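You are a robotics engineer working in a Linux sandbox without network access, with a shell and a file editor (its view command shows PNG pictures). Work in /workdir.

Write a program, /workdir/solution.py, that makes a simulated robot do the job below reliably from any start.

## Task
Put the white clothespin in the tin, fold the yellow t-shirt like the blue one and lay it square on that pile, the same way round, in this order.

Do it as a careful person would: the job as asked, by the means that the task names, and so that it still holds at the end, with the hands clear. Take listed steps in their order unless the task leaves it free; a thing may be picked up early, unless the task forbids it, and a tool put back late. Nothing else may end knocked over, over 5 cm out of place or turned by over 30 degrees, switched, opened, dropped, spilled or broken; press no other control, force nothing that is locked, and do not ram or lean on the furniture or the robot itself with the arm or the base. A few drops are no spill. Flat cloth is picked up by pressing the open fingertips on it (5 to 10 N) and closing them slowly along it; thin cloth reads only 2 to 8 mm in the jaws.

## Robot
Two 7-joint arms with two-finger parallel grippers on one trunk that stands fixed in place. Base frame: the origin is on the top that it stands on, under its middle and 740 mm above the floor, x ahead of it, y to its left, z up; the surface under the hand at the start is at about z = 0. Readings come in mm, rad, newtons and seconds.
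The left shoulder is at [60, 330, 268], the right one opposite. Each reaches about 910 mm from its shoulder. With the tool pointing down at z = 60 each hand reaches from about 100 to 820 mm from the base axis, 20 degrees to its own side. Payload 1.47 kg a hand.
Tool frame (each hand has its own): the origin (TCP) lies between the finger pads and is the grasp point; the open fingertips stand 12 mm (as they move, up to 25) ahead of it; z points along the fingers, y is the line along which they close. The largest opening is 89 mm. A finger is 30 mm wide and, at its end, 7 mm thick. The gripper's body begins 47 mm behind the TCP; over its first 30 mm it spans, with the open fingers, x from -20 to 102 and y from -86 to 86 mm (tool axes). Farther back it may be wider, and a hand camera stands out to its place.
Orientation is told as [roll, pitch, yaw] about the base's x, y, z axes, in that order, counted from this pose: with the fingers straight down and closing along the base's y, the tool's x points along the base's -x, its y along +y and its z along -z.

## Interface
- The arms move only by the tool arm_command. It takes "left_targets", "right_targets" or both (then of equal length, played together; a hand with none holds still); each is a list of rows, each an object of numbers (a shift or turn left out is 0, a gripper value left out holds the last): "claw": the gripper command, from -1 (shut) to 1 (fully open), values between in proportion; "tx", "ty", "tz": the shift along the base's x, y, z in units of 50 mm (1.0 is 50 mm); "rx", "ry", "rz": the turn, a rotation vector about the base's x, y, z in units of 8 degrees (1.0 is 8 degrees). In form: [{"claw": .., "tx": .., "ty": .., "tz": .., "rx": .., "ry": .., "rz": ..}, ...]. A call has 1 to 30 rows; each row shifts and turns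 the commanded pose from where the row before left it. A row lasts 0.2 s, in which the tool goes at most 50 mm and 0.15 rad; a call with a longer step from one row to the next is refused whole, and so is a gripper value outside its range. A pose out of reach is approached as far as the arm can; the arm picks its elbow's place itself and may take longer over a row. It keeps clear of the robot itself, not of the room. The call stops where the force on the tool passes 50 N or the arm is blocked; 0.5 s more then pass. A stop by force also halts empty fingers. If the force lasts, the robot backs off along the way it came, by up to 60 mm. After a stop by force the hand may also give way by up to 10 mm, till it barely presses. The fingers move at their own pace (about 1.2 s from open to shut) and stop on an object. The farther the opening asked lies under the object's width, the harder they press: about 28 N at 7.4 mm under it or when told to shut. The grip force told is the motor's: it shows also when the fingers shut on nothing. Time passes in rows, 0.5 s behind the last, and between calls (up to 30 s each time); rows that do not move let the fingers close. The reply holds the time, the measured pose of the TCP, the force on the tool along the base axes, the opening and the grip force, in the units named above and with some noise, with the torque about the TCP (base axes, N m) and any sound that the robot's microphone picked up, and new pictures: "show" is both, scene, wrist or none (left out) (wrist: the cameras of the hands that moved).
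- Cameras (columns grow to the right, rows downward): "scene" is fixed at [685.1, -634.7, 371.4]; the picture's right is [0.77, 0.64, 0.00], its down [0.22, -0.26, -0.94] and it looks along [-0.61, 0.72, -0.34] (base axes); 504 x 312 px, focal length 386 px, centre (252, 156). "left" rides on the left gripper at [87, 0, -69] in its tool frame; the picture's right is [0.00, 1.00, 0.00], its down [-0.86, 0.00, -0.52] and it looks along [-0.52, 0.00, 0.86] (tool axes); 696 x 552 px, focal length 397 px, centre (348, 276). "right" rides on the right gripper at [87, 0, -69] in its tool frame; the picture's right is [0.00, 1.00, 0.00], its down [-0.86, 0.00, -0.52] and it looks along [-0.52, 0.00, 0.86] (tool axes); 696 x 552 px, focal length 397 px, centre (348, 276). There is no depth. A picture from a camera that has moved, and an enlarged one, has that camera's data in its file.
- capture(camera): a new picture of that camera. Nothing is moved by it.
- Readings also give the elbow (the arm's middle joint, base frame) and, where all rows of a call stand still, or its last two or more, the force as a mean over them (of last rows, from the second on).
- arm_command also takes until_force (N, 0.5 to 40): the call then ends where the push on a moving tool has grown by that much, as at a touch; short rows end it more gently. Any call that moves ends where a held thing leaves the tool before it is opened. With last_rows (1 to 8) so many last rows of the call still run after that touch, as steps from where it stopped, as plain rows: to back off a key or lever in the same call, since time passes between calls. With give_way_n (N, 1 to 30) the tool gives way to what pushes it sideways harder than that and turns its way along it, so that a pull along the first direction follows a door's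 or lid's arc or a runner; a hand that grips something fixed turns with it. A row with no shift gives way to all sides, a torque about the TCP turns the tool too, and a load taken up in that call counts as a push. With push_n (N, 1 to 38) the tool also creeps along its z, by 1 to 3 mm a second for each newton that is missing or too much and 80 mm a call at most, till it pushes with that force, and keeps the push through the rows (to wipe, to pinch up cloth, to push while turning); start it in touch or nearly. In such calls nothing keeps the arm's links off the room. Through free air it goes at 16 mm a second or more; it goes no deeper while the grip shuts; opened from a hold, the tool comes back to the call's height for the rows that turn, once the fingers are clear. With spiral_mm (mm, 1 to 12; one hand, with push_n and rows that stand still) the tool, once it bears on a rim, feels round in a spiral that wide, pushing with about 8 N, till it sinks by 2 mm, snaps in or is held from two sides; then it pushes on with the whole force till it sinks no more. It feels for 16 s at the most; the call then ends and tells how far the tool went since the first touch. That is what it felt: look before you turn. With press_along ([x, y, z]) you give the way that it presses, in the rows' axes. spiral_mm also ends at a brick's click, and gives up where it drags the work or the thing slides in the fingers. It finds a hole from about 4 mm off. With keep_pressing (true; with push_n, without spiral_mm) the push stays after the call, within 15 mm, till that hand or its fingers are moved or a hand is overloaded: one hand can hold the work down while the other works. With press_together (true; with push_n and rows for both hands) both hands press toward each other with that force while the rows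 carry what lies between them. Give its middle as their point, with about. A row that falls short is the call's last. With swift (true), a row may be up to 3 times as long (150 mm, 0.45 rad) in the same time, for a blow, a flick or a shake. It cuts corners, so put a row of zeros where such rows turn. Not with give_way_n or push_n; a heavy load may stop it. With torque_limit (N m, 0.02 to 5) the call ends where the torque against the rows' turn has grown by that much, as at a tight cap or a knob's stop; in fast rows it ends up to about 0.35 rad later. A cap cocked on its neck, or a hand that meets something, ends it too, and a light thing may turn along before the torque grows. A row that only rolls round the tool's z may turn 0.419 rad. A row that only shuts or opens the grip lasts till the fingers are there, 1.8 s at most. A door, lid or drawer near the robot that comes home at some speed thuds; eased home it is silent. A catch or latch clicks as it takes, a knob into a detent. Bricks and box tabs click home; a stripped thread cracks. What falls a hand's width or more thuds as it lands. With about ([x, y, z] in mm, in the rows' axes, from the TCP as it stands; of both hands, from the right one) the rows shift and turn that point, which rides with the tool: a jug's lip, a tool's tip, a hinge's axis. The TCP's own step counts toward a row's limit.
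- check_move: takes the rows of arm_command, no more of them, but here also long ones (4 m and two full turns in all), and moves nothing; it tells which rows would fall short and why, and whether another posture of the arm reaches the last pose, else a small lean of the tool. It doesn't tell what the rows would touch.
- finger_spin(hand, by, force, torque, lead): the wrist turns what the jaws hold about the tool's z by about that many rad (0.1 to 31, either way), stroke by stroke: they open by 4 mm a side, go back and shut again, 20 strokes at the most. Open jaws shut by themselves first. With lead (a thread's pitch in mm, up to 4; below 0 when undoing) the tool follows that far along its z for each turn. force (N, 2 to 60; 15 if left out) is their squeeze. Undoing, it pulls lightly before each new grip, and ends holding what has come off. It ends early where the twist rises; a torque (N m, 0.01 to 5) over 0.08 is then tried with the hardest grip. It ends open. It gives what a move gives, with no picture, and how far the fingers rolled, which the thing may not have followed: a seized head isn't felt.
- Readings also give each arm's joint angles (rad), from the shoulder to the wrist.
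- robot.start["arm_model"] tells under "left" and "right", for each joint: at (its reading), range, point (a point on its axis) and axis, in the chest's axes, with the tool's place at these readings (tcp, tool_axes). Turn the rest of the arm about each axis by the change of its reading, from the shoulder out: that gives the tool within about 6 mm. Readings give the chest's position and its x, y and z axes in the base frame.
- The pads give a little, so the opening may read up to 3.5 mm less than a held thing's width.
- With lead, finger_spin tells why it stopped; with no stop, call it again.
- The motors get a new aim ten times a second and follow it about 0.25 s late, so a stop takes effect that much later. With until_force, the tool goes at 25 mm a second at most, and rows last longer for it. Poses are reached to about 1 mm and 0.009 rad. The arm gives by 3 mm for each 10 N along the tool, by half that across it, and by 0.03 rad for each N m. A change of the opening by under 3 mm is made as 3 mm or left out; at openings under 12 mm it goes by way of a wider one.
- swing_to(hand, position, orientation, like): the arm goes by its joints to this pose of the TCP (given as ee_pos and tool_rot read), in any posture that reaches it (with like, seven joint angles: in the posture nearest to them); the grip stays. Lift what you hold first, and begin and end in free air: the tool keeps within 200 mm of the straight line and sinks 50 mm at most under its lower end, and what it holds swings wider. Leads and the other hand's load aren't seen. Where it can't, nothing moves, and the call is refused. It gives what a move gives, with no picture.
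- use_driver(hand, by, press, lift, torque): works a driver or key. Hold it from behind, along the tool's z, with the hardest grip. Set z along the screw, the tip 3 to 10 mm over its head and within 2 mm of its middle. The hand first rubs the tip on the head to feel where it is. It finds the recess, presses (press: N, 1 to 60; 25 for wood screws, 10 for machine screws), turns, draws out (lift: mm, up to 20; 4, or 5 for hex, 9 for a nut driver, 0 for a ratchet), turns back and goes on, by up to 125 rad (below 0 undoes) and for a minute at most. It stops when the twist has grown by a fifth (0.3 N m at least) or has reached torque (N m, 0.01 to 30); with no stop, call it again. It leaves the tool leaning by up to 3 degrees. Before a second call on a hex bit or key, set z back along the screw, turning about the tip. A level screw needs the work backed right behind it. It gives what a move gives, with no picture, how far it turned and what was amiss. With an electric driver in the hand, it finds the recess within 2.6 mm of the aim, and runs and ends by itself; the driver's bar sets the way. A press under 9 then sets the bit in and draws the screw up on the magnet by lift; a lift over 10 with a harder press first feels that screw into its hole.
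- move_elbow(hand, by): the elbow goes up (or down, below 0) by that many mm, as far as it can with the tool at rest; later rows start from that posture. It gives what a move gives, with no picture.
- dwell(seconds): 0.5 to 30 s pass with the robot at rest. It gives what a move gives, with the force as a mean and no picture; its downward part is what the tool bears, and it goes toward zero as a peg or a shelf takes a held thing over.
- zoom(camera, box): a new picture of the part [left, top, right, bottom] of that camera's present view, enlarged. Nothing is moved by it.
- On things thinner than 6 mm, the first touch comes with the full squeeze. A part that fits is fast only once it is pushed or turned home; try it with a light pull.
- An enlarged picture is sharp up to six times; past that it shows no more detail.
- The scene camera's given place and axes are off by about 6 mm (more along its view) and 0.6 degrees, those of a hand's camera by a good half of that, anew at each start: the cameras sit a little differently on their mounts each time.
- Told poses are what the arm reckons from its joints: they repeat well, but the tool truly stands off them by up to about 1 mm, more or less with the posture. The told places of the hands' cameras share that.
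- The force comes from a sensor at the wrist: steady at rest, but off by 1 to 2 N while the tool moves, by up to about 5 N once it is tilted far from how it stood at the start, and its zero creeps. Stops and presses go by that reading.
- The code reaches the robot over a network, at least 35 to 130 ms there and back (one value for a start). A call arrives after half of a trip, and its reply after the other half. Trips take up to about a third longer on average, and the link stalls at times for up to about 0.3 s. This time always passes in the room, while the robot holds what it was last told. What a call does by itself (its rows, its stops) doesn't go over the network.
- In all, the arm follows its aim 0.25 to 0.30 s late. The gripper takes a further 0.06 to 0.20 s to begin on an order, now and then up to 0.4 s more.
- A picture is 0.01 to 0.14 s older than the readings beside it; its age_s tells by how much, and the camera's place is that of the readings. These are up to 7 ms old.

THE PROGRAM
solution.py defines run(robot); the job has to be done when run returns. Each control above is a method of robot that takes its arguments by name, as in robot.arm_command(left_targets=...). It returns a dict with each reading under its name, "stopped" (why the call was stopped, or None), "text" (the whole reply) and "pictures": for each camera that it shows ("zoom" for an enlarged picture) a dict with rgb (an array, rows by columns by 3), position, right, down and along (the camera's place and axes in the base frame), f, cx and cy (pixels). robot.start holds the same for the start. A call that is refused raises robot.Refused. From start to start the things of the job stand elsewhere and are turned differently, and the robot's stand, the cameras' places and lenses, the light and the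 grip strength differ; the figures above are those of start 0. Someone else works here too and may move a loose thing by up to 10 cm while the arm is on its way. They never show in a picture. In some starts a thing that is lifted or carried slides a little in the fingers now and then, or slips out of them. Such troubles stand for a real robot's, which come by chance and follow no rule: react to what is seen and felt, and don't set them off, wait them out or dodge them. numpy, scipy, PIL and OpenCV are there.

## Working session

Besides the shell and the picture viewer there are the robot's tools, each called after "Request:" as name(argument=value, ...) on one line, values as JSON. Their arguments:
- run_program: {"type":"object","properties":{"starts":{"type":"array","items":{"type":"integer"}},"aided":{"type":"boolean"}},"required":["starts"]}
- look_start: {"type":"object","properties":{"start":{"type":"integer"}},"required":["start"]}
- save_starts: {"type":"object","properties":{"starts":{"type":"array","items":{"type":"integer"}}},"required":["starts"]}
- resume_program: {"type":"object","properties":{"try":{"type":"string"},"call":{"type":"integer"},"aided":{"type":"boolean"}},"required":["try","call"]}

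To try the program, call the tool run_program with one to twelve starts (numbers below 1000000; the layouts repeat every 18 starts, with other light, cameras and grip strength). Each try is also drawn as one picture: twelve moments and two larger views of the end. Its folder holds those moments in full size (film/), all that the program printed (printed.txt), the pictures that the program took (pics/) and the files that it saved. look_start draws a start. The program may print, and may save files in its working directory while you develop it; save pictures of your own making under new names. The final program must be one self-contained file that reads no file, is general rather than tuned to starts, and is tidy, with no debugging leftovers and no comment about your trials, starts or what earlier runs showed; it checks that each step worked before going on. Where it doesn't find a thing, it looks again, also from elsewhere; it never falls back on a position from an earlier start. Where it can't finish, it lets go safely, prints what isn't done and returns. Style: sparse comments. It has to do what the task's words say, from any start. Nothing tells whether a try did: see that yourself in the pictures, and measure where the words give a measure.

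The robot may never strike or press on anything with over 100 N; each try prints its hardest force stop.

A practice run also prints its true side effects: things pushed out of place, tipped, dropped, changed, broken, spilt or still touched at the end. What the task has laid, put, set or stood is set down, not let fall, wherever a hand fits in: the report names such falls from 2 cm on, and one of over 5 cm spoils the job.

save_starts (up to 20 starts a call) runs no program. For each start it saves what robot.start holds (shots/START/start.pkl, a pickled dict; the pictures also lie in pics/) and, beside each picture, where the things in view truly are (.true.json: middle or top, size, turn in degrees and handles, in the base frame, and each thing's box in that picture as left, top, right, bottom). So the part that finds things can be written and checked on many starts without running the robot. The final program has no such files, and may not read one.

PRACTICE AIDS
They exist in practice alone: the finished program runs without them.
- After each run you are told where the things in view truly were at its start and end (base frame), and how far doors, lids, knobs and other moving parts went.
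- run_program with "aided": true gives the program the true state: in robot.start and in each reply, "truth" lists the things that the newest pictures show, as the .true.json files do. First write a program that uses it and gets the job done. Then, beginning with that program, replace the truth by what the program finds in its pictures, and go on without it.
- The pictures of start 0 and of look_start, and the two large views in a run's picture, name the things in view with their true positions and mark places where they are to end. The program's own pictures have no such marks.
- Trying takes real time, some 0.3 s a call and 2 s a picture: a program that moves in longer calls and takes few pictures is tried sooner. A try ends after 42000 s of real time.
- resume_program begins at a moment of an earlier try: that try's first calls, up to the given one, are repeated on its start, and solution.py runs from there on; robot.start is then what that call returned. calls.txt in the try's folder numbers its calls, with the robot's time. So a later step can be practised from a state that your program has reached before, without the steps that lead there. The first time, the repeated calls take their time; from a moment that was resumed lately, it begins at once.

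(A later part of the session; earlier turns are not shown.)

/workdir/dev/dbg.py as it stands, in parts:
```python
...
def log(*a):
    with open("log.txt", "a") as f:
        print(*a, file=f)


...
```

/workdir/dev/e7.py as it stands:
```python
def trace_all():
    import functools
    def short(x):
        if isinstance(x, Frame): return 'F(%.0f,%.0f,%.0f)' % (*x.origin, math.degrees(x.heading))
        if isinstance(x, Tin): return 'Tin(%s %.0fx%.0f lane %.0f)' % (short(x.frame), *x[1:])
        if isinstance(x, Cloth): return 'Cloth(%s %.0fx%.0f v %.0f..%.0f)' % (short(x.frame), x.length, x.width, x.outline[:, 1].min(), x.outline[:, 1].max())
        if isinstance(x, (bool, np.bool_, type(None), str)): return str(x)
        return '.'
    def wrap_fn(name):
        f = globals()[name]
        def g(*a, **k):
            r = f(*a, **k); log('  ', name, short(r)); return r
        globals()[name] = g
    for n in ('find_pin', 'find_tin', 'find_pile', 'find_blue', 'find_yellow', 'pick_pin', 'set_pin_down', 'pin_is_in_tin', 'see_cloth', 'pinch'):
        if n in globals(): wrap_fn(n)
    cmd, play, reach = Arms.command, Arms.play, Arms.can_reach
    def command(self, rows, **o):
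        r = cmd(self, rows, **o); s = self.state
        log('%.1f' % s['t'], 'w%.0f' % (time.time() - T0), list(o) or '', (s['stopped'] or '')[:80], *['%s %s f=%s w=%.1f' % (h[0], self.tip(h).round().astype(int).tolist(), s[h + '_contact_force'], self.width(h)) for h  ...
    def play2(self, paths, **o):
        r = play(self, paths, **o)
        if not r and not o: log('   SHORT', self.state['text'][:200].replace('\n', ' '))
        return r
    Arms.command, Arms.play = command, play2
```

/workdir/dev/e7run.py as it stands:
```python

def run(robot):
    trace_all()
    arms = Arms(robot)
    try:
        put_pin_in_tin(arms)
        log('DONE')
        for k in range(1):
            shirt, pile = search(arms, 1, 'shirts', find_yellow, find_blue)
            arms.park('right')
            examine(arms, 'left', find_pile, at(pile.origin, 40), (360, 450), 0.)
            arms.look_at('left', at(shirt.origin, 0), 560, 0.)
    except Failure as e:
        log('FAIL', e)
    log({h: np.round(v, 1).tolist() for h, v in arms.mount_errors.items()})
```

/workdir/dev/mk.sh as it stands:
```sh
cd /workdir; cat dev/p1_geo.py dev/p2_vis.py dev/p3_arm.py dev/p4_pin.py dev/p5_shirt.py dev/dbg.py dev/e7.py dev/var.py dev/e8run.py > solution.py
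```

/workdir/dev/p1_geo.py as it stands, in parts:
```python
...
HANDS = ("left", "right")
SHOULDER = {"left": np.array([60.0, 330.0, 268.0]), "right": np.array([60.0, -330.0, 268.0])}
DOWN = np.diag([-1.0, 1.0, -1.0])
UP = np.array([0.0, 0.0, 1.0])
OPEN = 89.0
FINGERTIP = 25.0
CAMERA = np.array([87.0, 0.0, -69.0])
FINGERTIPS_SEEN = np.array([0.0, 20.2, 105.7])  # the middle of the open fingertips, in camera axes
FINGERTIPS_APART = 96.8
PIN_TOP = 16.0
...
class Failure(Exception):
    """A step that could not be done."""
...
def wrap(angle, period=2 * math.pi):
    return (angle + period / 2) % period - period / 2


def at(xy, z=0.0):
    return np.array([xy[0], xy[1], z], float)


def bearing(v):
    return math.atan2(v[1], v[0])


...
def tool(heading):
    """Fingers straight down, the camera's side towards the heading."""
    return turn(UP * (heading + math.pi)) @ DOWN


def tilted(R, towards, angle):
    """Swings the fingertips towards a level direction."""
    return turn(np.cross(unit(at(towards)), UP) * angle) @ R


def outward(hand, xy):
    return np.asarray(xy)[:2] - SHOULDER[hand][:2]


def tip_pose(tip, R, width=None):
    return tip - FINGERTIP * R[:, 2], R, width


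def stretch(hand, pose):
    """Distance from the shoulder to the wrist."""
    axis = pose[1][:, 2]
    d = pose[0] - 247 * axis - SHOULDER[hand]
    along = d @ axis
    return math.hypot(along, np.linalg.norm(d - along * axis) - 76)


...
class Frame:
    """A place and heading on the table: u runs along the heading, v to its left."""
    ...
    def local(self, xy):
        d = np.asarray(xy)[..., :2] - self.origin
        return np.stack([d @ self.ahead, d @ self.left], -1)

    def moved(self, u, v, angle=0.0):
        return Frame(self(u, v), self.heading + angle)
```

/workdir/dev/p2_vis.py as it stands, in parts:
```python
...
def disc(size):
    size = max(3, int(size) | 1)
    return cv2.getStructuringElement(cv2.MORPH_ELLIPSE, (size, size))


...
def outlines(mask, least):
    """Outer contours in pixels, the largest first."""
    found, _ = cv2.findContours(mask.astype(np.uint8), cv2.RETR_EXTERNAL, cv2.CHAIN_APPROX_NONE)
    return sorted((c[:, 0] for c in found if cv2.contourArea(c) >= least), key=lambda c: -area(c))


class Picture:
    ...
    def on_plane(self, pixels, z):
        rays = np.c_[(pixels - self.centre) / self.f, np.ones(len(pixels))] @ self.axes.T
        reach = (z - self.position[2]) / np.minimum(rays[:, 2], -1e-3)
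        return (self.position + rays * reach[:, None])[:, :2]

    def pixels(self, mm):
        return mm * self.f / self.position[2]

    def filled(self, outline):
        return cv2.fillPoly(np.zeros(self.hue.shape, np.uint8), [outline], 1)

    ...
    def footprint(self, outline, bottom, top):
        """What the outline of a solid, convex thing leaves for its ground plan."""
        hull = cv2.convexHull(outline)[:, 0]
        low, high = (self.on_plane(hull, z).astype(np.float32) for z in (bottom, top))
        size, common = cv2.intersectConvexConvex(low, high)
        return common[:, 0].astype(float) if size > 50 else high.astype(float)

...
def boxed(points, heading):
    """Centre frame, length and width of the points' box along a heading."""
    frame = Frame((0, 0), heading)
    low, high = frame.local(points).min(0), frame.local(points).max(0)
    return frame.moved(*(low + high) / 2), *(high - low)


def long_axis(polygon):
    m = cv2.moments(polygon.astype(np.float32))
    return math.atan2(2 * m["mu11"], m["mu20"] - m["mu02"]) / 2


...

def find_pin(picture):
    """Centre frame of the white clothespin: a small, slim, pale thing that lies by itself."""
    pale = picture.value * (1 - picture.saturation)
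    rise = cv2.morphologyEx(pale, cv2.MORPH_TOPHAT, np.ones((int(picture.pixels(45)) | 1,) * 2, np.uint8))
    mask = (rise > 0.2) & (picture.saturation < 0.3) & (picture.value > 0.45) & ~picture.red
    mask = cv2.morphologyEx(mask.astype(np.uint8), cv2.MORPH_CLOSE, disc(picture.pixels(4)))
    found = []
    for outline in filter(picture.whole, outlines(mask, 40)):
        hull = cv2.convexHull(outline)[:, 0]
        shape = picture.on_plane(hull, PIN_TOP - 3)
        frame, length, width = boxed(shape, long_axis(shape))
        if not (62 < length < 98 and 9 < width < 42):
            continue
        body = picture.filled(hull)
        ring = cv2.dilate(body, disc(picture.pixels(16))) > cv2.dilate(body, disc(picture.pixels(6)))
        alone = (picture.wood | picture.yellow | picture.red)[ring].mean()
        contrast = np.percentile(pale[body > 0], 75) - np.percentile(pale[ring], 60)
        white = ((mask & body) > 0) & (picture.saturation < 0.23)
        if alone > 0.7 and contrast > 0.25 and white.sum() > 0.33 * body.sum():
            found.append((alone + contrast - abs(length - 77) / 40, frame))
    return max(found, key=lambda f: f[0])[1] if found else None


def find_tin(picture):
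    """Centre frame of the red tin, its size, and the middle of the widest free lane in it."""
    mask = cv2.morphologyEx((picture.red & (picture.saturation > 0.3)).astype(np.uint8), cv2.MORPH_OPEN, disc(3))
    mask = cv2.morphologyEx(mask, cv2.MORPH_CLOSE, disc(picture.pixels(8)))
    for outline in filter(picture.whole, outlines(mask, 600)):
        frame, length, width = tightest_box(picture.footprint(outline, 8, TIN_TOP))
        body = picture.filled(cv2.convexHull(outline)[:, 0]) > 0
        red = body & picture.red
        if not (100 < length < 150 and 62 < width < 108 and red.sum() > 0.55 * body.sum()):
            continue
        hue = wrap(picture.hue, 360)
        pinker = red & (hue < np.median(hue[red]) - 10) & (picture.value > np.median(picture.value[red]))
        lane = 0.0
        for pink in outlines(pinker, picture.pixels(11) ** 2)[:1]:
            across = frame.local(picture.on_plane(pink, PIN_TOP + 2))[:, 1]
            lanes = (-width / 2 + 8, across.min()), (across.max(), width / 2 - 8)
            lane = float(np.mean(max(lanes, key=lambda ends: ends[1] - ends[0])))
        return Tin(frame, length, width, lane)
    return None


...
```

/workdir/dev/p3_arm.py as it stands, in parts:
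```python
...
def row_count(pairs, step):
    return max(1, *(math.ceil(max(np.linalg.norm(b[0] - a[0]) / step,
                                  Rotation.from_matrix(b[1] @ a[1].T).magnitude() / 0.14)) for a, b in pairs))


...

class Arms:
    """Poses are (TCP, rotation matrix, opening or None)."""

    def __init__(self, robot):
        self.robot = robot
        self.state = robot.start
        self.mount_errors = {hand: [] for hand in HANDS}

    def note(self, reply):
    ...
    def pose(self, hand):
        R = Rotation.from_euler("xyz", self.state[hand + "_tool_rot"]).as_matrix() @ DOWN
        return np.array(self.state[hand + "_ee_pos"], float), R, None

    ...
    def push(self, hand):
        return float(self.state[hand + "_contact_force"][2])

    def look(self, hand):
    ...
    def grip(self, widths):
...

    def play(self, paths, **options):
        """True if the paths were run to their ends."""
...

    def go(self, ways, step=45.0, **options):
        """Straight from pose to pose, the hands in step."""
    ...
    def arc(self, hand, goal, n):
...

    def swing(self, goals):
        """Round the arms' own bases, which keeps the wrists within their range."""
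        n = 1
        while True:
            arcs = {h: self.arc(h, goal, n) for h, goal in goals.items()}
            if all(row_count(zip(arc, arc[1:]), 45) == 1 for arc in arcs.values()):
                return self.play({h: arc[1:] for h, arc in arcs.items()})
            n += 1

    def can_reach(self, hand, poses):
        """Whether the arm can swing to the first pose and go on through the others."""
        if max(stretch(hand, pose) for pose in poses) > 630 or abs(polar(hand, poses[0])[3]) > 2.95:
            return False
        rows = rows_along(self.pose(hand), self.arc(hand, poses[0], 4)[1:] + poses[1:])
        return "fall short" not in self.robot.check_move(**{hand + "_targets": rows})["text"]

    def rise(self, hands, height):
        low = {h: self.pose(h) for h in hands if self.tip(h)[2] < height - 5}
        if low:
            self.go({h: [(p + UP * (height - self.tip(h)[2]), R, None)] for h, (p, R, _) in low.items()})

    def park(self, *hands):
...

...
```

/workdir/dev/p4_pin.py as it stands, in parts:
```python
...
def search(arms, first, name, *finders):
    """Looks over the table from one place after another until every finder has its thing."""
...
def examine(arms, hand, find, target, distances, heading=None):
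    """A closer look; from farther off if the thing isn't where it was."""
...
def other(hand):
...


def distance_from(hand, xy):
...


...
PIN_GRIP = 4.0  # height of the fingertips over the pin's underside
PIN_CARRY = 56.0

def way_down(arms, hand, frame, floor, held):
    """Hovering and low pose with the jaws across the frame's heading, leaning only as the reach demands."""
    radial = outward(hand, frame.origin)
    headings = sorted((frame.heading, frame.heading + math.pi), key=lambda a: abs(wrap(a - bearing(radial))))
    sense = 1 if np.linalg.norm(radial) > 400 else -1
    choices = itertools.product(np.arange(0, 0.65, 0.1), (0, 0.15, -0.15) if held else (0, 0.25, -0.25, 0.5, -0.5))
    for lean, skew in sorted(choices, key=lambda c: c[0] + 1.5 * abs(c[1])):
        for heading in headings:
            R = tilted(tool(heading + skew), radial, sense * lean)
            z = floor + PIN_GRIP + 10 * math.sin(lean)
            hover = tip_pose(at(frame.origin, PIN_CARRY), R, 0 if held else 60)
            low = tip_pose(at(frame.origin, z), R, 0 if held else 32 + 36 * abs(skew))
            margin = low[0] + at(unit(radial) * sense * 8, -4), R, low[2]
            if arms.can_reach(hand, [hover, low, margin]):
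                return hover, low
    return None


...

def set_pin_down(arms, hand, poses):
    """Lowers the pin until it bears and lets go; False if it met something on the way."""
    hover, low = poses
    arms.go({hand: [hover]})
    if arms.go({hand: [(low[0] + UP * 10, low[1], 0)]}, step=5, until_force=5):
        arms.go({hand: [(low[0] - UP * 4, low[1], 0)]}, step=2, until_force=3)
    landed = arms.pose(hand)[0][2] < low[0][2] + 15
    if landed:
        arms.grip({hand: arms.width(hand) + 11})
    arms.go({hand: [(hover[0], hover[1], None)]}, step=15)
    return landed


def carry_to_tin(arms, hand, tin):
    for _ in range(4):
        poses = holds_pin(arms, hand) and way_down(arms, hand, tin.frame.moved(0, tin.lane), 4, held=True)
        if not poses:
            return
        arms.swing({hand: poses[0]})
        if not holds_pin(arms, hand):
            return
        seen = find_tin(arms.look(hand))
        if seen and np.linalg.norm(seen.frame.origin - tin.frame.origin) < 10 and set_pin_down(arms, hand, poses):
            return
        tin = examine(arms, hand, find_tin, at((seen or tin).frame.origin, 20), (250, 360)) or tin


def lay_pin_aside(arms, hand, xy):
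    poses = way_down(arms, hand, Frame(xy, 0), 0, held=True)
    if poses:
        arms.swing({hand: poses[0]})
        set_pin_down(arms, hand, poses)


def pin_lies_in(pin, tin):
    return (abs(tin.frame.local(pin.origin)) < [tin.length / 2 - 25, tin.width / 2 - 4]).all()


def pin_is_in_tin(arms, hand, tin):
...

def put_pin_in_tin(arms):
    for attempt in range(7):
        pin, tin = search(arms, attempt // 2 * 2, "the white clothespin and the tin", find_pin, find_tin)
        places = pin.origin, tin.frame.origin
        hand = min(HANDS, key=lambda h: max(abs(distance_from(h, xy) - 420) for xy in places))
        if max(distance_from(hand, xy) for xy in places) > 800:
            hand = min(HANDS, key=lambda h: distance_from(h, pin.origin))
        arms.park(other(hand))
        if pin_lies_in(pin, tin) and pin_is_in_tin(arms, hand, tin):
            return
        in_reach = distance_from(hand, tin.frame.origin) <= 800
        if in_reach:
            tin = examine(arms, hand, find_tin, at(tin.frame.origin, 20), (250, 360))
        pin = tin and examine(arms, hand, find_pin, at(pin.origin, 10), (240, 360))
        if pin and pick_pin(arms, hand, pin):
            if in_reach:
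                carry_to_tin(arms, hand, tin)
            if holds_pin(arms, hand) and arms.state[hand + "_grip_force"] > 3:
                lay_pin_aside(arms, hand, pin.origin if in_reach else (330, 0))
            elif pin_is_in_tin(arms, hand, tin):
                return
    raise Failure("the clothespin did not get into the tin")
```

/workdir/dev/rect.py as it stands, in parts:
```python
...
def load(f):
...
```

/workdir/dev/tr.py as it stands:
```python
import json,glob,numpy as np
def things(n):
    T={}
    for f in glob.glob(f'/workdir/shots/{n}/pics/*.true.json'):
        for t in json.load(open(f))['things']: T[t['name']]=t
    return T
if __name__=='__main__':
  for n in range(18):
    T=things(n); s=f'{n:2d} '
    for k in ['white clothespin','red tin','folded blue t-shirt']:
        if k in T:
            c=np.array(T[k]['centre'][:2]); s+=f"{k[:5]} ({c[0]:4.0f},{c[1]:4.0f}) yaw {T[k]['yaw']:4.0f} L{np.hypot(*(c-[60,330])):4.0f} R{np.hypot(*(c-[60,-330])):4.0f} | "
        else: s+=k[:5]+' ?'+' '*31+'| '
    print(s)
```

```bash
cd /workdir; cp -r dev dev_013; python3 - <<'E'
import re
def sub(f,a,b):
    s=open(f).read(); assert s.count(a)==1,(f,a,s.count(a)); open(f,'w').write(s.replace(a,b))
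def between(f,a,b,new):
    s=open(f).read(); i=s.index(a); j=s.index(b,i) if b else len(s); open(f,'w').write(s[:i]+new+s[j:])

sub('dev/p1_geo.py','DOWN = np.diag','POSTS = np.array([SHOULDER["left"][:2], SHOULDER["right"][:2], (0.0, 0.0)])  # the arms\' columns and the trunk\nDOWN = np.diag')

between('dev/p2_vis.py','def find_pin(picture):','def find_tin', '''def pale_outlines(picture, pale):
    """Small pale patches with their mask; the stricter pass parts them from glare on the table."""
    rise = cv2.morphologyEx(pale, cv2.MORPH_TOPHAT, np.ones((int(picture.pixels(45)) | 1,) * 2, np.uint8))
    for least, saturation in ((0.2, 0.3), (0.33, 0.2)):
        mask = (rise > least) & (picture.saturation < saturation) & (picture.value > 0.45) & ~picture.red
        mask = cv2.morphologyEx(mask.astype(np.uint8), cv2.MORPH_CLOSE, disc(picture.pixels(4)))
        for outline in filter(picture.whole, outlines(mask, 40)):
            yield outline, mask


def find_pin(picture):
    """Centre frame of the white clothespin: a small, slim, pale thing that lies by itself."""
    pale = picture.value * (1 - picture.saturation)
    found = []
    for outline, mask in pale_outlines(picture, pale):
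        hull = cv2.convexHull(outline)[:, 0]
        shape = picture.on_plane(hull, PIN_TOP - 3)
        frame, length, width = boxed(shape, long_axis(shape))
        if not (62 < length < 98 and 9 < width < 42):
            continue
        body = picture.filled(hull)
        ring = cv2.dilate(body, disc(picture.pixels(16))) > cv2.dilate(body, disc(picture.pixels(6)))
        alone = (picture.wood | picture.yellow | picture.red)[ring].mean()
        contrast = np.percentile(pale[body > 0], 75) - np.percentile(pale[ring], 60)
        white = ((mask & body) > 0) & (picture.saturation < 0.23)
        if alone > 0.7 and contrast > 0.25 and white.sum() > 0.33 * body.sum():
            found.append((alone + contrast - abs(length - 77) / 40, frame))
    return max(found, key=lambda f: f[0])[1] if found else None


''')

between('dev/p3_arm.py','    def swing(self, goals):','    def can_reach','''    def sweep(self, goals):
        """Round the arms' own bases, which keeps the wrists within their range."""
        n = 1
        while True:
            arcs = {h: self.arc(h, goal, n) for h, goal in goals.items()}
            if all(row_count(zip(arc, arc[1:]), 45) == 1 for arc in arcs.values()):
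                return self.play({h: arc[1:] for h, arc in arcs.items()})
            n += 1

    def swing(self, goals):
        """Sweeps to the poses, by a detour to the front where the robot's own body is in the way."""
        if self.sweep(goals) or self.state["stopped"]:
            return not self.state["stopped"]
        self.go({h: [in_front(self.pose(h))] for h in goals})
        self.sweep({h: in_front(goal) for h, goal in goals.items()})
        return self.go({h: [goal] for h, goal in goals.items()})

''')
sub('dev/p3_arm.py','class Arms:','''def in_front(pose):
    return np.maximum(pose[0], [260, -np.inf, 125]), *pose[1:]


class Arms:''')

between('dev/p4_pin.py','def way_down(','def set_pin_down','''def stances(hand, frame, held_pitch):
    """Tool rotations with the jaws across the frame's heading, the most upright and roomy first.

    Pitching keeps both fingertips equally high, so it is preferred to rolling and skewing."""
    radial = outward(hand, frame.origin)
    post = min(POSTS - frame.origin, key=np.linalg.norm)
    towards = radial if np.linalg.norm(radial) > 640 else post
    skews = (0, 0.25, -0.25, 0.5, -0.5) if held_pitch is None else (0, 0.15, -0.15)
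    found = []
    for flip, skew, pitch, roll in itertools.product((0, math.pi), skews, np.arange(-2, 6) * 0.15, (0, 0.12, 0.25)):
        jaws = frame.moved(0, 0, flip + skew)
        R = tilted(tilted(tool(jaws.heading), jaws.left, math.copysign(roll, towards @ jaws.left)), jaws.ahead, pitch)
        wrist = frame.origin - (FINGERTIP + WRIST) * R[:2, 2]
        cramped = max(0, 200 - np.linalg.norm(POSTS - wrist, axis=1).min()) / 80
        twist = abs(wrap(jaws.heading - bearing(radial)))
        cost = abs(pitch - (held_pitch or 0)) + max(0, -pitch) + 2.5 * roll + 1.5 * abs(skew) + cramped + twist / 50
        found.append((cost, R, skew, pitch, roll))
    return [stance[1:] for stance in sorted(found, key=lambda stance: stance[0])[:90]]


def way_down(arms, hand, frame, floor, held):
    """A hovering and a low pose for taking or leaving the pin, or None if the arm can't get there."""
    held_pitch = math.asin(arms.pose(hand)[1][2, 0]) if held else None
    for R, skew, pitch, roll in stances(hand, frame, held_pitch):
        dip = 38 * abs(math.sin(pitch - held_pitch)) if held else 0
        z = floor + PIN_GRIP + 10 * math.sin(max(abs(pitch), roll))
        hover = tip_pose(at(frame.origin, PIN_CARRY + (dip if held else 15)), R, 0 if held else 60)
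        low = tip_pose(at(frame.origin, z + dip), R, 0 if held else 32 + 36 * abs(skew))
        around = [(low[0] + offset, R, low[2]) for offset in ((-8, 8, -4), (-8, -8, -4))]
        if arms.can_reach(hand, [hover, low, *around]):
            return hover, low
    return None


def holds_pin(arms, hand):
    return 7 < arms.width(hand) < 28 and arms.state[hand + "_grip_force"] > 3


def pick_pin(arms, hand, pin):
    for _ in range(3):
        poses = way_down(arms, hand, pin, 0, held=False)
        if poses is None or not arms.swing({hand: poses[0]}):
            return False
        seen = find_pin(arms.look(hand)) or pin
        shift = at(seen.origin - pin.origin)
        if np.linalg.norm(shift) < 12 and abs(wrap(seen.heading - pin.heading, math.pi)) < 0.2:
            break
        pin = seen
    else:
        return False
    low, R, opening = poses[1]
    arms.go({hand: [(low + shift + UP * 32, R, opening)]})
    arms.go({hand: [(low + shift, R, opening)]}, step=4, until_force=5)
    if arms.push(hand) > 2.5:
        arms.go({hand: [(arms.pose(hand)[0] + UP * 3, R, None)]})
    arms.grip({hand: 0})
    arms.rise([hand], PIN_CARRY, step=20)
    return holds_pin(arms, hand)


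''')
sub('dev/p1_geo.py','FINGERTIP = 25.0\n','FINGERTIP = 25.0\nWRIST = 247.0\n')
sub('dev/p1_geo.py','pose[0] - 247 * axis','pose[0] - WRIST * axis')
sub('dev/p3_arm.py','def rise(self, hands, height):','def rise(self, hands, height, step=45.0):')
sub('dev/p3_arm.py','for h, (p, R, _) in low.items()})','for h, (p, R, _) in low.items()}, step)')

between('dev/p4_pin.py','def carry_to_tin','def pin_lies_in','''def carry_to_tin(arms, hand, tin):
    for _ in range(4):
        poses = holds_pin(arms, hand) and way_down(arms, hand, tin.frame.moved(0, tin.lane), 4, held=True)
        if not (poses and arms.swing({hand: poses[0]}) and holds_pin(arms, hand)):
            return
        seen = find_tin(arms.look(hand))
        if seen and np.linalg.norm(seen.frame.origin - tin.frame.origin) < 10 and set_pin_down(arms, hand, poses):
            return
        tin = examine(arms, hand, find_tin, at((seen or tin).frame.origin, 20), (250, 360)) or tin


def lay_pin_aside(arms, hand):
    """In front of the trunk, where either hand can take it."""
    for spot in itertools.product((130, 260), (0, -90, 90)):
        poses = holds_pin(arms, hand) and way_down(arms, hand, Frame(spot, 0), 0, held=True)
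        if poses and arms.swing({hand: poses[0]}):
            set_pin_down(arms, hand, poses)


''')
between('dev/p4_pin.py','def put_pin_in_tin',None,'''def put_pin_in_tin(arms):
    failures = dict.fromkeys(HANDS, 0)
    for attempt in range(8):
        pin, tin = search(arms, attempt // 2 * 2, "the white clothespin and the tin", find_pin, find_tin)
        able = [h for h in HANDS if distance_from(h, pin.origin) < 760] or HANDS
        hand = min(able, key=lambda h: 120 * failures[h] + max(abs(distance_from(h, xy) - 420)
                                                                for xy in (pin.origin, tin.frame.origin)))
        failures[hand] += 1
        arms.park(other(hand))
        if pin_lies_in(pin, tin) and pin_is_in_tin(arms, hand, tin):
            return
        in_reach = distance_from(hand, tin.frame.origin) < 760
        if in_reach:
            tin = examine(arms, hand, find_tin, at(tin.frame.origin, 20), (250, 360))
        pin = tin and examine(arms, hand, find_pin, at(pin.origin, 10), (240, 360))
        if pin and pick_pin(arms, hand, pin):
            if in_reach:
                carry_to_tin(arms, hand, tin)
            if holds_pin(arms, hand):
                lay_pin_aside(arms, hand)
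            elif pin_is_in_tin(arms, hand, tin):
                return
    raise Failure("the clothespin did not get into the tin")


''')
sub('dev/e7.py',"log('   SHORT', self.state['text'][:200].replace('\\n', ' '))","log('   SHORT', self.state['stopped'], self.state['text'][-420:].replace('\\n', ' | '), [np.round(p[-1][0]).tolist() for p in paths.values()])")
sub('dev/e7.py',"    Arms.command, Arms.play = command, play2","""    Arms.command, Arms.play = command, play2
    wd = way_down
    def way_down2(arms, hand, frame, floor, held):
        n = [0]
        def cr(h, poses): n[0] += 1; return reach(arms, h, poses)
        arms.can_reach = cr
        r = wd(arms, hand, frame, floor, held); del arms.can_reach
        log('   way_down', hand, short(frame), 'checks', n[0], r and 'heading %.0f pitch %.2f roll %.2f' % (math.degrees(bearing(r[0][1][:, 0])), math.asin(r[0][1][2, 0]), math.asin(r[0][1][2, 1])))
        return r
    globals()['way_down'] = way_down2""")
open('dev/e7run.py','w').write('''

def run(robot):
    trace_all()
    arms = Arms(robot)
    try:
        put_pin_in_tin(arms)
        log('DONE')
        arms.park(*HANDS)
    except Failure as e:
        log('FAIL', e)
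''')
open('dev/mkpin.sh','w').write('cd /workdir; cat dev/p1_geo.py dev/p2_vis.py dev/p3_arm.py dev/p4_pin.py dev/dbg.py dev/e7.py dev/e7run.py > solution.py\n')
E
cat > dev/t10.py <<'E'
import sys,glob,json,ast; sys.path.insert(0,'dev')
from rect import load
from tr import things
def lib(d):
    g={}
    for f in ('p1_geo','p2_vis'): exec(open(f'{d}/{f}.py').read(),g)
    return g
A,B=lib('dev_013'),lib('dev')
import numpy as np, multiprocessing as mp
def one(f):
    n=int(f.split('start')[1].split('/')[0])%18; T=things(n)
    d=load(f); a=A['find_pin'](A['Picture'](d)); b=B['find_pin'](B['Picture'](d))
    if (a is None)!=(b is None) or (a and np.linalg.norm(a.origin-b.origin)>3):
        return f,a and a.origin.round(),b and b.origin.round(),T['white clothespin']['centre'][:2],T['red tin']['centre'][:2],d['position'].round()
fs=[f for f in sorted(glob.glob('runs/01[023]*/pics/*.png')+glob.glob('runs/00[1-5]*/pics/*.png')) if 'scene' not in f]
print(len(fs))
with mp.Pool(4) as p:
    for r in p.map(one,fs):
        if r: print(*r)
E
python3 dev/t10.py; sh dev/mk.sh; python3 dev/mock.py 8; grep way_down out/mock_start8/log.txt
```

```text
545
runs/003_start9/pics/009_right.png [ 327. -265.] [ 331. -269.] [333.0, -267.0] [316.0, 323.0] [ 127. -160.  155.]
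runs/004_start3/pics/004_right.png None [108. 106.] [106.0, 104.0] [134.0, 611.0] [306. 154. 268.]
runs/004_start3/pics/021_left.png None [107. 103.] [106.0, 104.0] [134.0, 611.0] [687. 238. 328.]
runs/004_start3/pics/022_right.png None [110. 106.] [106.0, 104.0] [134.0, 611.0] [302. 190. 330.]
runs/004_start7/pics/003_left.png None [ 334. -308.] [323.0, -314.0] [62.0, 167.0] [618.  33. 270.]
runs/004_start7/pics/012_left.png [ 332. -310.] [ 327. -314.] [323.0, -314.0] [62.0, 167.0] [626. -19. 249.]
runs/004_start9/pics/004_right.png None [  44. -268.] [333.0, -267.0] [316.0, 323.0] [282.  37. 269.]
runs/004_start9/pics/011_right.png None [  49. -274.] [333.0, -267.0] [316.0, 323.0] [291. -69. 249.]
runs/004_start9/pics/023_right.png None [  64. -278.] [333.0, -267.0] [316.0, 323.0] [297. -85. 328.]
runs/005_start13/pics/032_left.png [ 129. -147.] [ 126. -147.] [127.0, -146.0] [223.0, 310.0] [666.  48. 328.]
runs/005_start16/pics/032_left.png [ 69. -93.] [ 62. -93.] [73.0, -89.0] [207.0, 375.0] [666.  47. 328.]
runs/005_start16/pics/049_left.png [ 68. -89.] [ 63. -93.] [73.0, -89.0] [207.0, 375.0] [596.  40. 329.]
runs/005_start16/pics/059_right.png [ 76. -95.] [ 73. -91.] [73.0, -89.0] [207.0, 375.0] [ 333. -343.  329.]
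runs/005_start3/pics/031_left.png None [ 98. 104.] [106.0, 104.0] [134.0, 611.0] [674. 178. 329.]
runs/005_start3/pics/048_left.png None [102. 104.] [106.0, 104.0] [134.0, 611.0] [601. 168. 329.]
runs/005_start4/pics/016_left.png None [ 238. -282.] [226.0, -291.0] [223.0, 279.0] [684. -64. 268.]
runs/005_start9/pics/009_right.png None [ 110. -345.] [333.0, -267.0] [316.0, 323.0] [292. -80. 251.]
runs/005_start9/pics/010_left.png [ 333. -271.] [ 325. -272.] [333.0, -267.0] [316.0, 323.0] [680. -32. 249.]
runs/010_start18/pics/003_left.png None [ 72. 282.] [358.0, -301.0] [224.0, 244.0] [393. 330. 475.]
runs/010_start23/pics/003_left.png None [ 74. 280.] [45.0, 98.0] [117.0, 599.0] [392. 330. 475.]
runs/012_start41/pics/003_left.png [39. 89.] [43. 88.] [45.0, 98.0] [117.0, 599.0] [362. 331. 473.]
runs/012_start41/pics/022_left.png [39. 88.] [42. 88.] [45.0, 98.0] [117.0, 599.0] [362. 329. 474.]
runs/012_start41/pics/043_right.png None [  52. -383.] [45.0, 98.0] [117.0, 599.0] [ 343. -450.  475.]
runs/012_start41/pics/067_right.png None [  52. -383.] [45.0, 98.0] [117.0, 599.0] [ 343. -450.  474.]
runs/013_start55/pics/003_left.png None [ 70. 281.] [113.0, -159.0] [211.0, 384.0] [382. 330. 467.]
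runs/013_start55/pics/010_left.png None [ 83. 281.] [113.0, -159.0] [211.0, 384.0] [264. 408. 262.]
runs/013_start58/pics/008_right.png None [ 69. 275.] [226.0, -291.0] [223.0, 279.0] [223. 292. 268.]
runs/013_start60/pics/037_left.png None [ 119. -217.] [116.0, -228.0] [234.0, 327.0] [ 196. -159.  144.]
runs/013_start60/pics/075_left.png None [ 119. -217.] [116.0, -228.0] [234.0, 327.0] [ 195. -158.  145.]
runs/013_start60/pics/112_left.png None [ 119. -218.] [116.0, -228.0] [234.0, 327.0] [ 195. -160.  145.]
runs/013_start60/pics/149_left.png None [ 119. -217.] [116.0, -228.0] [234.0, 327.0] [ 195. -160.  145.]
runs/013_start60/pics/188_left.png None [ 118. -217.] [116.0, -228.0] [234.0, 327.0] [ 194. -162.  144.]
runs/013_start60/pics/193_right.png [ 116. -226.] [ 112. -226.] [116.0, -228.0] [234.0, 327.0] [ 473. -400.  489.]
runs/013_start60/pics/225_left.png None [ 119. -217.] [116.0, -228.0] [234.0, 327.0] [ 194. -159.  145.]
runs/013_start60/pics/263_left.png None [ 119. -218.] [116.0, -228.0] [234.0, 327.0] [ 195. -159.  145.]
runs/013_start61/pics/042_left.png None [ 75. 271.] [323.0, -314.0] [62.0, 167.0] [443. 401. 404.]
runs/013_start62/pics/398_right.png [ 101. -216.] [  98. -215.] [93.0, -205.0] [192.0, 471.0] [ 473. -399.  489.]
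runs/013_start63/pics/003_left.png None [ 77. 273.] [333.0, -267.0] [316.0, 323.0] [383. 330. 468.]
t 132 stage 4 pin [-0. -8.] packet [0. 6.] 0.0
   way_down left F(93,-205,4) checks 1 heading -176 pitch 0.45 roll -0.00
   way_down left F(184,469,-72) checks 1 heading -72 pitch 0.45 roll -0.00
```

```bash
cd /workdir; python3 - <<'E'
def sub(f,a,b):
    s=open(f).read(); assert s.count(a)==1,(f,a,s.count(a)); open(f,'w').write(s.replace(a,b))
sub('dev/p2_vis.py','''        if not (62 < length < 98 and 9 < width < 42):
            continue
''','''        if not (62 < length < 98 and 9 < width < 42) or np.linalg.norm(POSTS - frame.origin, axis=1).min() < 75:
            continue
''')
E
cat > dev/t11.py <<'E'
import sys,glob,json,ast; sys.path.insert(0,'dev')
from rect import load
from tr import things
def lib(d,rep=None):
    g={}
    for f in ('p1_geo','p2_vis'):
        s=open(f'{d}/{f}.py').read()
        if rep and f=='p2_vis': assert rep[0] in s; s=s.replace(*rep)
        exec(s,g)
    return g
L=[lib('dev_013'),lib('dev'),lib('dev',('found.append((alone + contrast - abs(length - 77) / 40, frame))','found.append((alone + contrast - abs(length - 77) / 40, boxed(picture.footprint(outline, 1, PIN_TOP), frame.heading)[0]))')),
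 lib('dev',('picture.on_plane(hull, PIN_TOP - 3)','picture.on_plane(hull, PIN_TOP - 6)'))]
import numpy as np, multiprocessing as mp
def one(f):
    n=int(f.split('start')[1].split('/')[0])%18; T=things(n); P=T['white clothespin']; F=L[0]['Frame'](P['centre'],np.radians(P['yaw']))
    d=load(f); r=[g['find_pin'](g['Picture'](d)) for g in L]
    if r[1] and np.linalg.norm(r[1].origin-F.origin)>30 and np.linalg.norm(r[1].origin-T['red tin']['centre'][:2])>40: print('FALSE?',f,r[1].origin.round(),r[0] and r[0].origin.round(),d['position'].round())
    if all(r[1:]) and np.linalg.norm(r[1].origin-F.origin)<30: return [d['position'][2]]+[x for a in r[1:] for x in F.local(a.origin)]
fs=[f for f in sorted(glob.glob('runs/01[023]*/pics/*.png')+glob.glob('runs/00[1-5]*/pics/*.png')) if 'scene' not in f]
with mp.Pool(4) as p: R=np.array([r for r in p.map(one,fs) if r])
for lo,hi in ((0,200),(200,300),(300,600)):
    k=R[(R[:,0]>lo)&(R[:,0]<=hi)][:,1:]; print(lo,hi,len(k),'rms',np.sqrt((k**2).mean(0)).round(1),'max',abs(k).max(0).round())
E
python3 dev/t11.py
```

```text
FALSE? runs/013_start61/pics/000_right.png [ 606. -529.] [ 606. -529.] [ 329. -307.  361.]
FALSE? runs/012_start41/pics/092_right.png [ 282. -709.] [ 282. -709.] [ 450. -401.  490.]
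FALSE? runs/012_start41/pics/103_right.png [ 282. -709.] [ 282. -709.] [ 451. -399.  490.]
FALSE? runs/005_start8/pics/000_right.png [ 661. -392.] [ 661. -392.] [302. -49. 406.]
FALSE? runs/005_start8/pics/048_left.png [ 212. -361.] [ 212. -361.] [591.  37. 328.]
FALSE? runs/005_start13/pics/000_right.png [ 653. -390.] [ 653. -390.] [298. -74. 368.]
FALSE? runs/010_start32/pics/000_right.png [ 608. -426.] [ 608. -426.] [ 360. -123.  329.]
FALSE? runs/013_start67/pics/000_right.png [ 650. -385.] [ 650. -385.] [302. -45. 370.]
0 200 23 rms [3.8 5.5 3.5 5.  3.1 5.1] max [ 6. 10.  6.  9.  6.  9.]
200 300 51 rms [3.8 3.4 3.9 3.  4.1 3.6] max [15.  9. 19.  6. 18. 11.]
300 600 63 rms [4.4 4.8 4.9 4.7 5.  5.1] max [10. 12. 15. 11. 13. 13.]
```

```bash
cd /workdir; python3 - <<'E'
def sub(f,a,b):
    s=open(f).read(); assert s.count(a)==1,(f,a,s.count(a)); open(f,'w').write(s.replace(a,b))
sub('dev/p2_vis.py','''            found.append((alone + contrast - abs(length - 77) / 40, frame))
''','''            plan = picture.footprint(outline, 1, PIN_TOP)
            found.append((alone + contrast - abs(length - 77) / 40, boxed(plan, frame.heading)[0]))
''')
E
sh dev/mkpin.sh; python3 -c "import ast;ast.parse(open('solution.py').read())"
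```

```text
(no output)
```

Request:
run_program(starts=[78,80,79,77,86,88,73], aided=true)

```text
start 78: the program ran to its end; ended at 68 s after 162 calls; force stops 0; side effects: none; picture: runs/014_start78/film.png
truly, at the start (base frame, mm): white clothespin middle [116.0, -228.0, 8.0], turned 18.0 degrees; tin top [234.0, 327.0, 4.0], turned -57.0 degrees; yellow t-shirt middle [416.0, -39.0, 2.0], its own corners (two of the hem, then the upper outer ends) [[166.0, 98.0, 2.0], [206.0, -233.0, 2.0], [561.0, -276.0, 3.0], [499.0, 225.0, 3.0]], the middle of its top edge [617.0, -15.0, 2.0], 100% lying open; folded blue t-shirt middle [474.0, 380.0, 31.0], turned -88.0 degrees; folded green t-shirt middle [473.0, 384.0, 10.0], turned -91.0 degrees; red tin middle [234.0, 327.0, 18.0], turned -57.0 degrees; pink clothespin middle [250.0, 350.0, 12.0], turned -54.0 degrees; spout cup middle [235.0, -378.0, 14.0], turned -90.0 degrees
truly, at the end (base frame, mm): white clothespin middle [229.0, 318.0, 12.0], turned -57.0 degrees; tin top [234.0, 327.0, 4.0], turned -57.0 degrees; yellow t-shirt middle [416.0, -39.0, 2.0], its own corners (two of the hem, then the upper outer ends) [[166.0, 98.0, 2.0], [206.0, -233.0, 2.0], [561.0, -276.0, 3.0], [499.0, 225.0, 3.0]], the middle of its top edge [617.0, -15.0, 2.0], 100% lying open; folded blue t-shirt middle [474.0, 380.0, 31.0], turned -88.0 degrees; drinking disc middle [375.0, -443.0, 11.0], turned -90.0 degrees; spout cup middle [235.0, -378.0, 14.0], turned -90.0 degrees; pink clothespin middle [250.0, 350.0, 12.0], turned -54.0 degrees; folded green t-shirt middle [473.0, 384.0, 10.0], turned -91.0 degrees; red tin middle [234.0, 327.0, 18.0], turned -57.0 degrees; pump cover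 middle [220.0, -452.0, 15.0], turned -90.0 degrees; pump motor middle [225.0, -515.0, 11.0], turned -90.0 degrees; fountain bowl middle [310.0, -650.0, 30.0], turned -90.0 degrees

start 80: the program ran to its end; ended at 50 s after 116 calls; force stops 0; side effects: none; picture: runs/014_start80/film.png
truly, at the start (base frame, mm): white clothespin middle [93.0, -205.0, 8.0], turned -176.0 degrees; tin top [192.0, 470.0, 4.0], turned -72.0 degrees; yellow t-shirt middle [414.0, 74.0, 2.0], its own corners (two of the hem, then the upper outer ends) [[166.0, 215.0, 2.0], [202.0, -116.0, 2.0], [555.0, -164.0, 3.0], [500.0, 337.0, 3.0]], the middle of its top edge [616.0, 96.0, 2.0], 100% lying open; folded blue t-shirt middle [472.0, 470.0, 31.0], turned -94.0 degrees; folded green t-shirt middle [470.0, 469.0, 10.0], turned -97.0 degrees; red tin middle [192.0, 470.0, 18.0], turned -72.0 degrees; pink clothespin middle [214.0, 488.0, 12.0], turned -69.0 degrees; spout cup middle [235.0, -278.0, 14.0], turned -90.0 degrees; drinking disc middle [375.0, -343.0, 11.0], turned -90.0 degrees
truly, at the end (base frame, mm): white clothespin middle [183.0, 469.0, 12.0], turned -73.0 degrees; tin top [192.0, 470.0, 4.0], turned -72.0 degrees; yellow t-shirt middle [414.0, 74.0, 2.0], its own corners (two of the hem, then the upper outer ends) [[166.0, 215.0, 2.0], [202.0, -116.0, 2.0], [555.0, -164.0, 3.0], [500.0, 337.0, 3.0]], the middle of its top edge [616.0, 96.0, 2.0], 100% lying open; drinking disc middle [375.0, -343.0, 11.0], turned -90.0 degrees; folded blue t-shirt middle [472.0, 470.0, 31.0], turned -94.0 degrees; pump motor middle [225.0, -415.0, 11.0], turned -90.0 degrees; pump cover middle [220.0, -352.0, 15.0], turned -90.0 degrees; fountain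 bowl middle [310.0, -550.0, 30.0], turned -90.0 degrees; folded green t-shirt middle [470.0, 469.0, 10.0], turned -97.0 degrees; spout cup middle [235.0, -278.0, 14.0], turned -90.0 degrees; pink clothespin middle [214.0, 488.0, 12.0], turned -69.0 degrees; red tin middle [192.0, 470.0, 18.0], turned -72.0 degrees; fountain leaflet middle [603.0, -600.0, 133.0], turned -90.0 degrees

start 79: the program ran to its end; ended at 50 s after 45 calls; force stops 0; side effects: none; picture: runs/014_start79/film.png
truly, at the start (base frame, mm): white clothespin middle [323.0, -314.0, 8.0], turned 24.0 degrees; yellow t-shirt middle [366.0, -89.0, 2.0], its own corners (two of the hem, then the upper outer ends) [[116.0, 48.0, 2.0], [157.0, -283.0, 2.0], [511.0, -326.0, 3.0], [449.0, 175.0, 3.0]], the middle of its top edge [567.0, -65.0, 2.0], 100% lying open; drinking disc middle [325.0, -493.0, 11.0], turned -90.0 degrees; folded blue t-shirt middle [406.0, 299.0, 31.0], turned -75.0 degrees; spout cup middle [185.0, -428.0, 14.0], turned -90.0 degrees; folded green t-shirt middle [405.0, 308.0, 10.0], turned -78.0 degrees; pump cover middle [170.0, -502.0, 15.0], turned -90.0 degrees; fountain leaflet middle [554.0, -750.0, 133.0], turned -90.0 degrees; pump motor middle [175.0, -565.0, 11.0], turned -90.0 degrees
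truly, at the end (base frame, mm): white clothespin middle [54.0, 165.0, 12.0], turned 109.0 degrees; tin top [62.0, 167.0, 4.0], turned -71.0 degrees; yellow t-shirt middle [366.0, -89.0, 2.0], its own corners (two of the hem, then the upper outer ends) [[116.0, 48.0, 2.0], [157.0, -283.0, 2.0], [511.0, -326.0, 3.0], [449.0, 175.0, 3.0]], the middle of its top edge [567.0, -65.0, 2.0], 100% lying open; folded blue t-shirt middle [406.0, 299.0, 31.0], turned -75.0 degrees; folded green t-shirt middle [405.0, 308.0, 10.0], turned -78.0 degrees; drinking disc middle [325.0, -493.0, 11.0], turned -90.0 degrees; spout cup middle [185.0, -428.0, 14.0], turned -90.0 degrees; pump cover middle [170.0, -502.0, 15.0], turned -90.0 degrees; pump motor middle [175.0, -565.0, 11.0], turned -90.0 degrees; fountain bowl middle [260.0, -700.0, 30.0], turned -90.0 degrees

start 77: the program ran to its end; ended at 45 s after 32 calls; force stops 0; side effects: none; picture: runs/014_start77/film.png
truly, at the start (base frame, mm): white clothespin middle [45.0, 98.0, 8.0], turned -93.0 degrees; yellow t-shirt middle [416.0, 261.0, 2.0], its own corners (two of the hem, then the upper outer ends) [[166.0, 398.0, 2.0], [207.0, 67.0, 2.0], [561.0, 24.0, 3.0], [500.0, 525.0, 3.0]], the middle of its top edge [618.0, 285.0, 2.0], 100% lying open; drinking disc middle [375.0, -143.0, 11.0], turned -90.0 degrees; folded blue t-shirt middle [488.0, 653.0, 31.0], turned -99.0 degrees; folded green t-shirt middle [486.0, 652.0, 10.0], turned -102.0 degrees; spout cup middle [235.0, -78.0, 14.0], turned -90.0 degrees; pump cover middle [220.0, -152.0, 15.0], turned -90.0 degrees; red tin middle [118.0, 599.0, 18.0], turned -90.0 degrees
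truly, at the end (base frame, mm): white clothespin middle [110.0, 599.0, 12.0], turned 89.0 degrees; tin top [118.0, 599.0, 4.0], turned -90.0 degrees; yellow t-shirt middle [416.0, 261.0, 2.0], its own corners (two of the hem, then the upper outer ends) [[166.0, 398.0, 2.0], [207.0, 67.0, 2.0], [561.0, 24.0, 3.0], [500.0, 525.0, 3.0]], the middle of its top edge [618.0, 285.0, 2.0], 100% lying open; fountain bowl middle [310.0, -350.0, 30.0], turned -90.0 degrees; fountain leaflet middle [604.0, -400.0, 133.0], turned -90.0 degrees; filter holder middle [375.0, -560.0, 11.0], turned -65.0 degrees; foam sleeve middle [225.0, -563.0, 13.0], turned -90.0 degrees; pump motor middle [225.0, -215.0, 11.0], turned -90.0 degrees; drinking disc middle [375.0, -143.0, 11.0], turned -90.0 degrees; folded blue t-shirt middle [488.0, 653.0, 31.0], turned -99.0 degrees; pump cover middle [220.0, -152.0, 15.0], turned -90.0 degrees; charcoal cartridge middle [225.0, -642.0, 8.0], turned -90.0 degrees; pink clothespin middle [144.0, 608.0, 12.0], turned -87.0 degrees; red tin middle [118.0, 599.0, 18.0], turned -90.0 degrees

start 86: the program ran to its end; ended at 45 s after 38 calls; force stops 0; side effects: none; picture: runs/014_start86/film.png
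truly, at the start (base frame, mm): white clothespin middle [65.0, -178.0, 8.0], turned -2.0 degrees; tin top [244.0, 398.0, 4.0], turned -117.0 degrees; yellow t-shirt middle [366.0, 11.0, 2.0], its own corners (two of the hem, then the upper outer ends) [[116.0, 148.0, 2.0], [156.0, -183.0, 2.0], [511.0, -226.0, 3.0], [449.0, 275.0, 3.0]], the middle of its top edge [567.0, 35.0, 2.0], 100% lying open; folded blue t-shirt middle [488.0, 399.0, 31.0], turned -93.0 degrees; folded green t-shirt middle [487.0, 399.0, 10.0], turned -95.0 degrees; pink clothespin middle [272.0, 395.0, 12.0], turned -114.0 degrees; red tin middle [244.0, 398.0, 18.0], turned -117.0 degrees; drinking disc middle [325.0, -393.0, 11.0], turned -90.0 degrees; spout cup middle [185.0, -328.0, 14.0], turned -90.0 degrees
truly, at the end (base frame, mm): white clothespin middle [237.0, 403.0, 12.0], turned 64.0 degrees; tin top [244.0, 398.0, 4.0], turned -117.0 degrees; yellow t-shirt middle [366.0, 11.0, 2.0], its own corners (two of the hem, then the upper outer ends) [[116.0, 148.0, 2.0], [156.0, -183.0, 2.0], [511.0, -226.0, 3.0], [449.0, 275.0, 3.0]], the middle of its top edge [567.0, 35.0, 2.0], 100% lying open; drinking disc middle [325.0, -393.0, 11.0], turned -90.0 degrees; pink clothespin middle [272.0, 395.0, 12.0], turned -114.0 degrees; folded blue t-shirt middle [488.0, 399.0, 31.0], turned -93.0 degrees; red tin middle [244.0, 398.0, 18.0], turned -117.0 degrees; folded green t-shirt middle [487.0, 399.0, 10.0], turned -95.0 degrees; spout cup middle [185.0, -328.0, 14.0], turned -90.0 degrees; pump cover middle [170.0, -402.0, 15.0], turned -90.0 degrees; pump motor middle [175.0, -465.0, 11.0], turned -90.0 degrees; fountain bowl middle [260.0, -600.0, 30.0], turned -90.0 degrees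; fountain leaflet middle [553.0, -650.0, 133.0], turned -90.0 degrees

start 88: the program ran to its end; ended at 44 s after 34 calls; force stops 0; side effects: none; picture: runs/014_start88/film.png
truly, at the start (base frame, mm): white clothespin middle [73.0, -89.0, 8.0], turned 149.0 degrees; tin top [207.0, 375.0, 4.0], turned -76.0 degrees; yellow t-shirt middle [416.0, 61.0, 2.0], its own corners (two of the hem, then the upper outer ends) [[166.0, 198.0, 2.0], [206.0, -133.0, 2.0], [561.0, -176.0, 3.0], [500.0, 325.0, 3.0]], the middle of its top edge [618.0, 85.0, 2.0], 100% lying open; folded blue t-shirt middle [464.0, 468.0, 31.0], turned -91.0 degrees; red tin middle [207.0, 375.0, 18.0], turned -76.0 degrees; folded green t-shirt middle [463.0, 470.0, 10.0], turned -94.0 degrees; spout cup middle [235.0, -278.0, 14.0], turned -90.0 degrees; drinking disc middle [375.0, -343.0, 11.0], turned -90.0 degrees
truly, at the end (base frame, mm): white clothespin middle [200.0, 370.0, 12.0], turned -76.0 degrees; tin top [207.0, 375.0, 4.0], turned -76.0 degrees; yellow t-shirt middle [416.0, 61.0, 2.0], its own corners (two of the hem, then the upper outer ends) [[166.0, 198.0, 2.0], [206.0, -133.0, 2.0], [561.0, -176.0, 3.0], [500.0, 325.0, 3.0]], the middle of its top edge [618.0, 85.0, 2.0], 100% lying open; folded blue t-shirt middle [464.0, 468.0, 31.0], turned -91.0 degrees; drinking disc middle [375.0, -343.0, 11.0], turned -90.0 degrees; pink clothespin middle [230.0, 391.0, 12.0], turned -73.0 degrees; pump motor middle [225.0, -415.0, 11.0], turned -90.0 degrees; pump cover middle [220.0, -352.0, 15.0], turned -90.0 degrees; folded green t-shirt middle [463.0, 470.0, 10.0], turned -94.0 degrees; fountain bowl middle [310.0, -550.0, 30.0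], turned -90.0 degrees; red tin middle [207.0, 375.0, 18.0], turned -76.0 degrees; spout cup middle [235.0, -278.0, 14.0], turned -90.0 degrees; fountain leaflet middle [603.0, -600.0, 133.0], turned -90.0 degrees

start 73: the program ran to its end; ended at 47 s after 38 calls; force stops 0; side effects: none; picture: runs/014_start73/film.png
truly, at the start (base frame, mm): white clothespin middle [113.0, -159.0, 8.0], turned -128.0 degrees; yellow t-shirt middle [366.0, 11.0, 2.0], its own corners (two of the hem, then the upper outer ends) [[116.0, 148.0, 2.0], [156.0, -183.0, 2.0], [511.0, -226.0, 3.0], [449.0, 275.0, 3.0]], the middle of its top edge [567.0, 35.0, 2.0], 100% lying open; folded blue t-shirt middle [453.0, 408.0, 31.0], turned -102.0 degrees; folded green t-shirt middle [451.0, 408.0, 10.0], turned -104.0 degrees; spout cup middle [185.0, -328.0, 14.0], turned -90.0 degrees; red tin middle [211.0, 384.0, 18.0], turned -76.0 degrees; drinking disc middle [325.0, -393.0, 11.0], turned -90.0 degrees
truly, at the end (base frame, mm): white clothespin middle [203.0, 382.0, 12.0], turned -76.0 degrees; tin top [211.0, 384.0, 4.0], turned -76.0 degrees; yellow t-shirt middle [366.0, 11.0, 2.0], its own corners (two of the hem, then the upper outer ends) [[116.0, 148.0, 2.0], [156.0, -183.0, 2.0], [511.0, -226.0, 3.0], [449.0, 275.0, 3.0]], the middle of its top edge [567.0, 35.0, 2.0], 100% lying open; folded blue t-shirt middle [453.0, 408.0, 31.0], turned -102.0 degrees; drinking disc middle [325.0, -393.0, 11.0], turned -90.0 degrees; folded green t-shirt middle [451.0, 408.0, 10.0], turned -104.0 degrees; pink clothespin middle [236.0, 400.0, 12.0], turned -72.0 degrees; red tin middle [211.0, 384.0, 18.0], turned -76.0 degrees; spout cup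 middle [185.0, -328.0, 14.0], turned -90.0 degrees; pump cover middle [170.0, -402.0, 15.0], turned -90.0 degrees; pump motor middle [175.0, -465.0, 11.0], turned -90.0 degrees; fountain bowl middle [260.0, -600.0, 30.0], turned -90.0 degrees; fountain leaflet middle [553.0, -650.0, 133.0], turned -90.0 degrees
```

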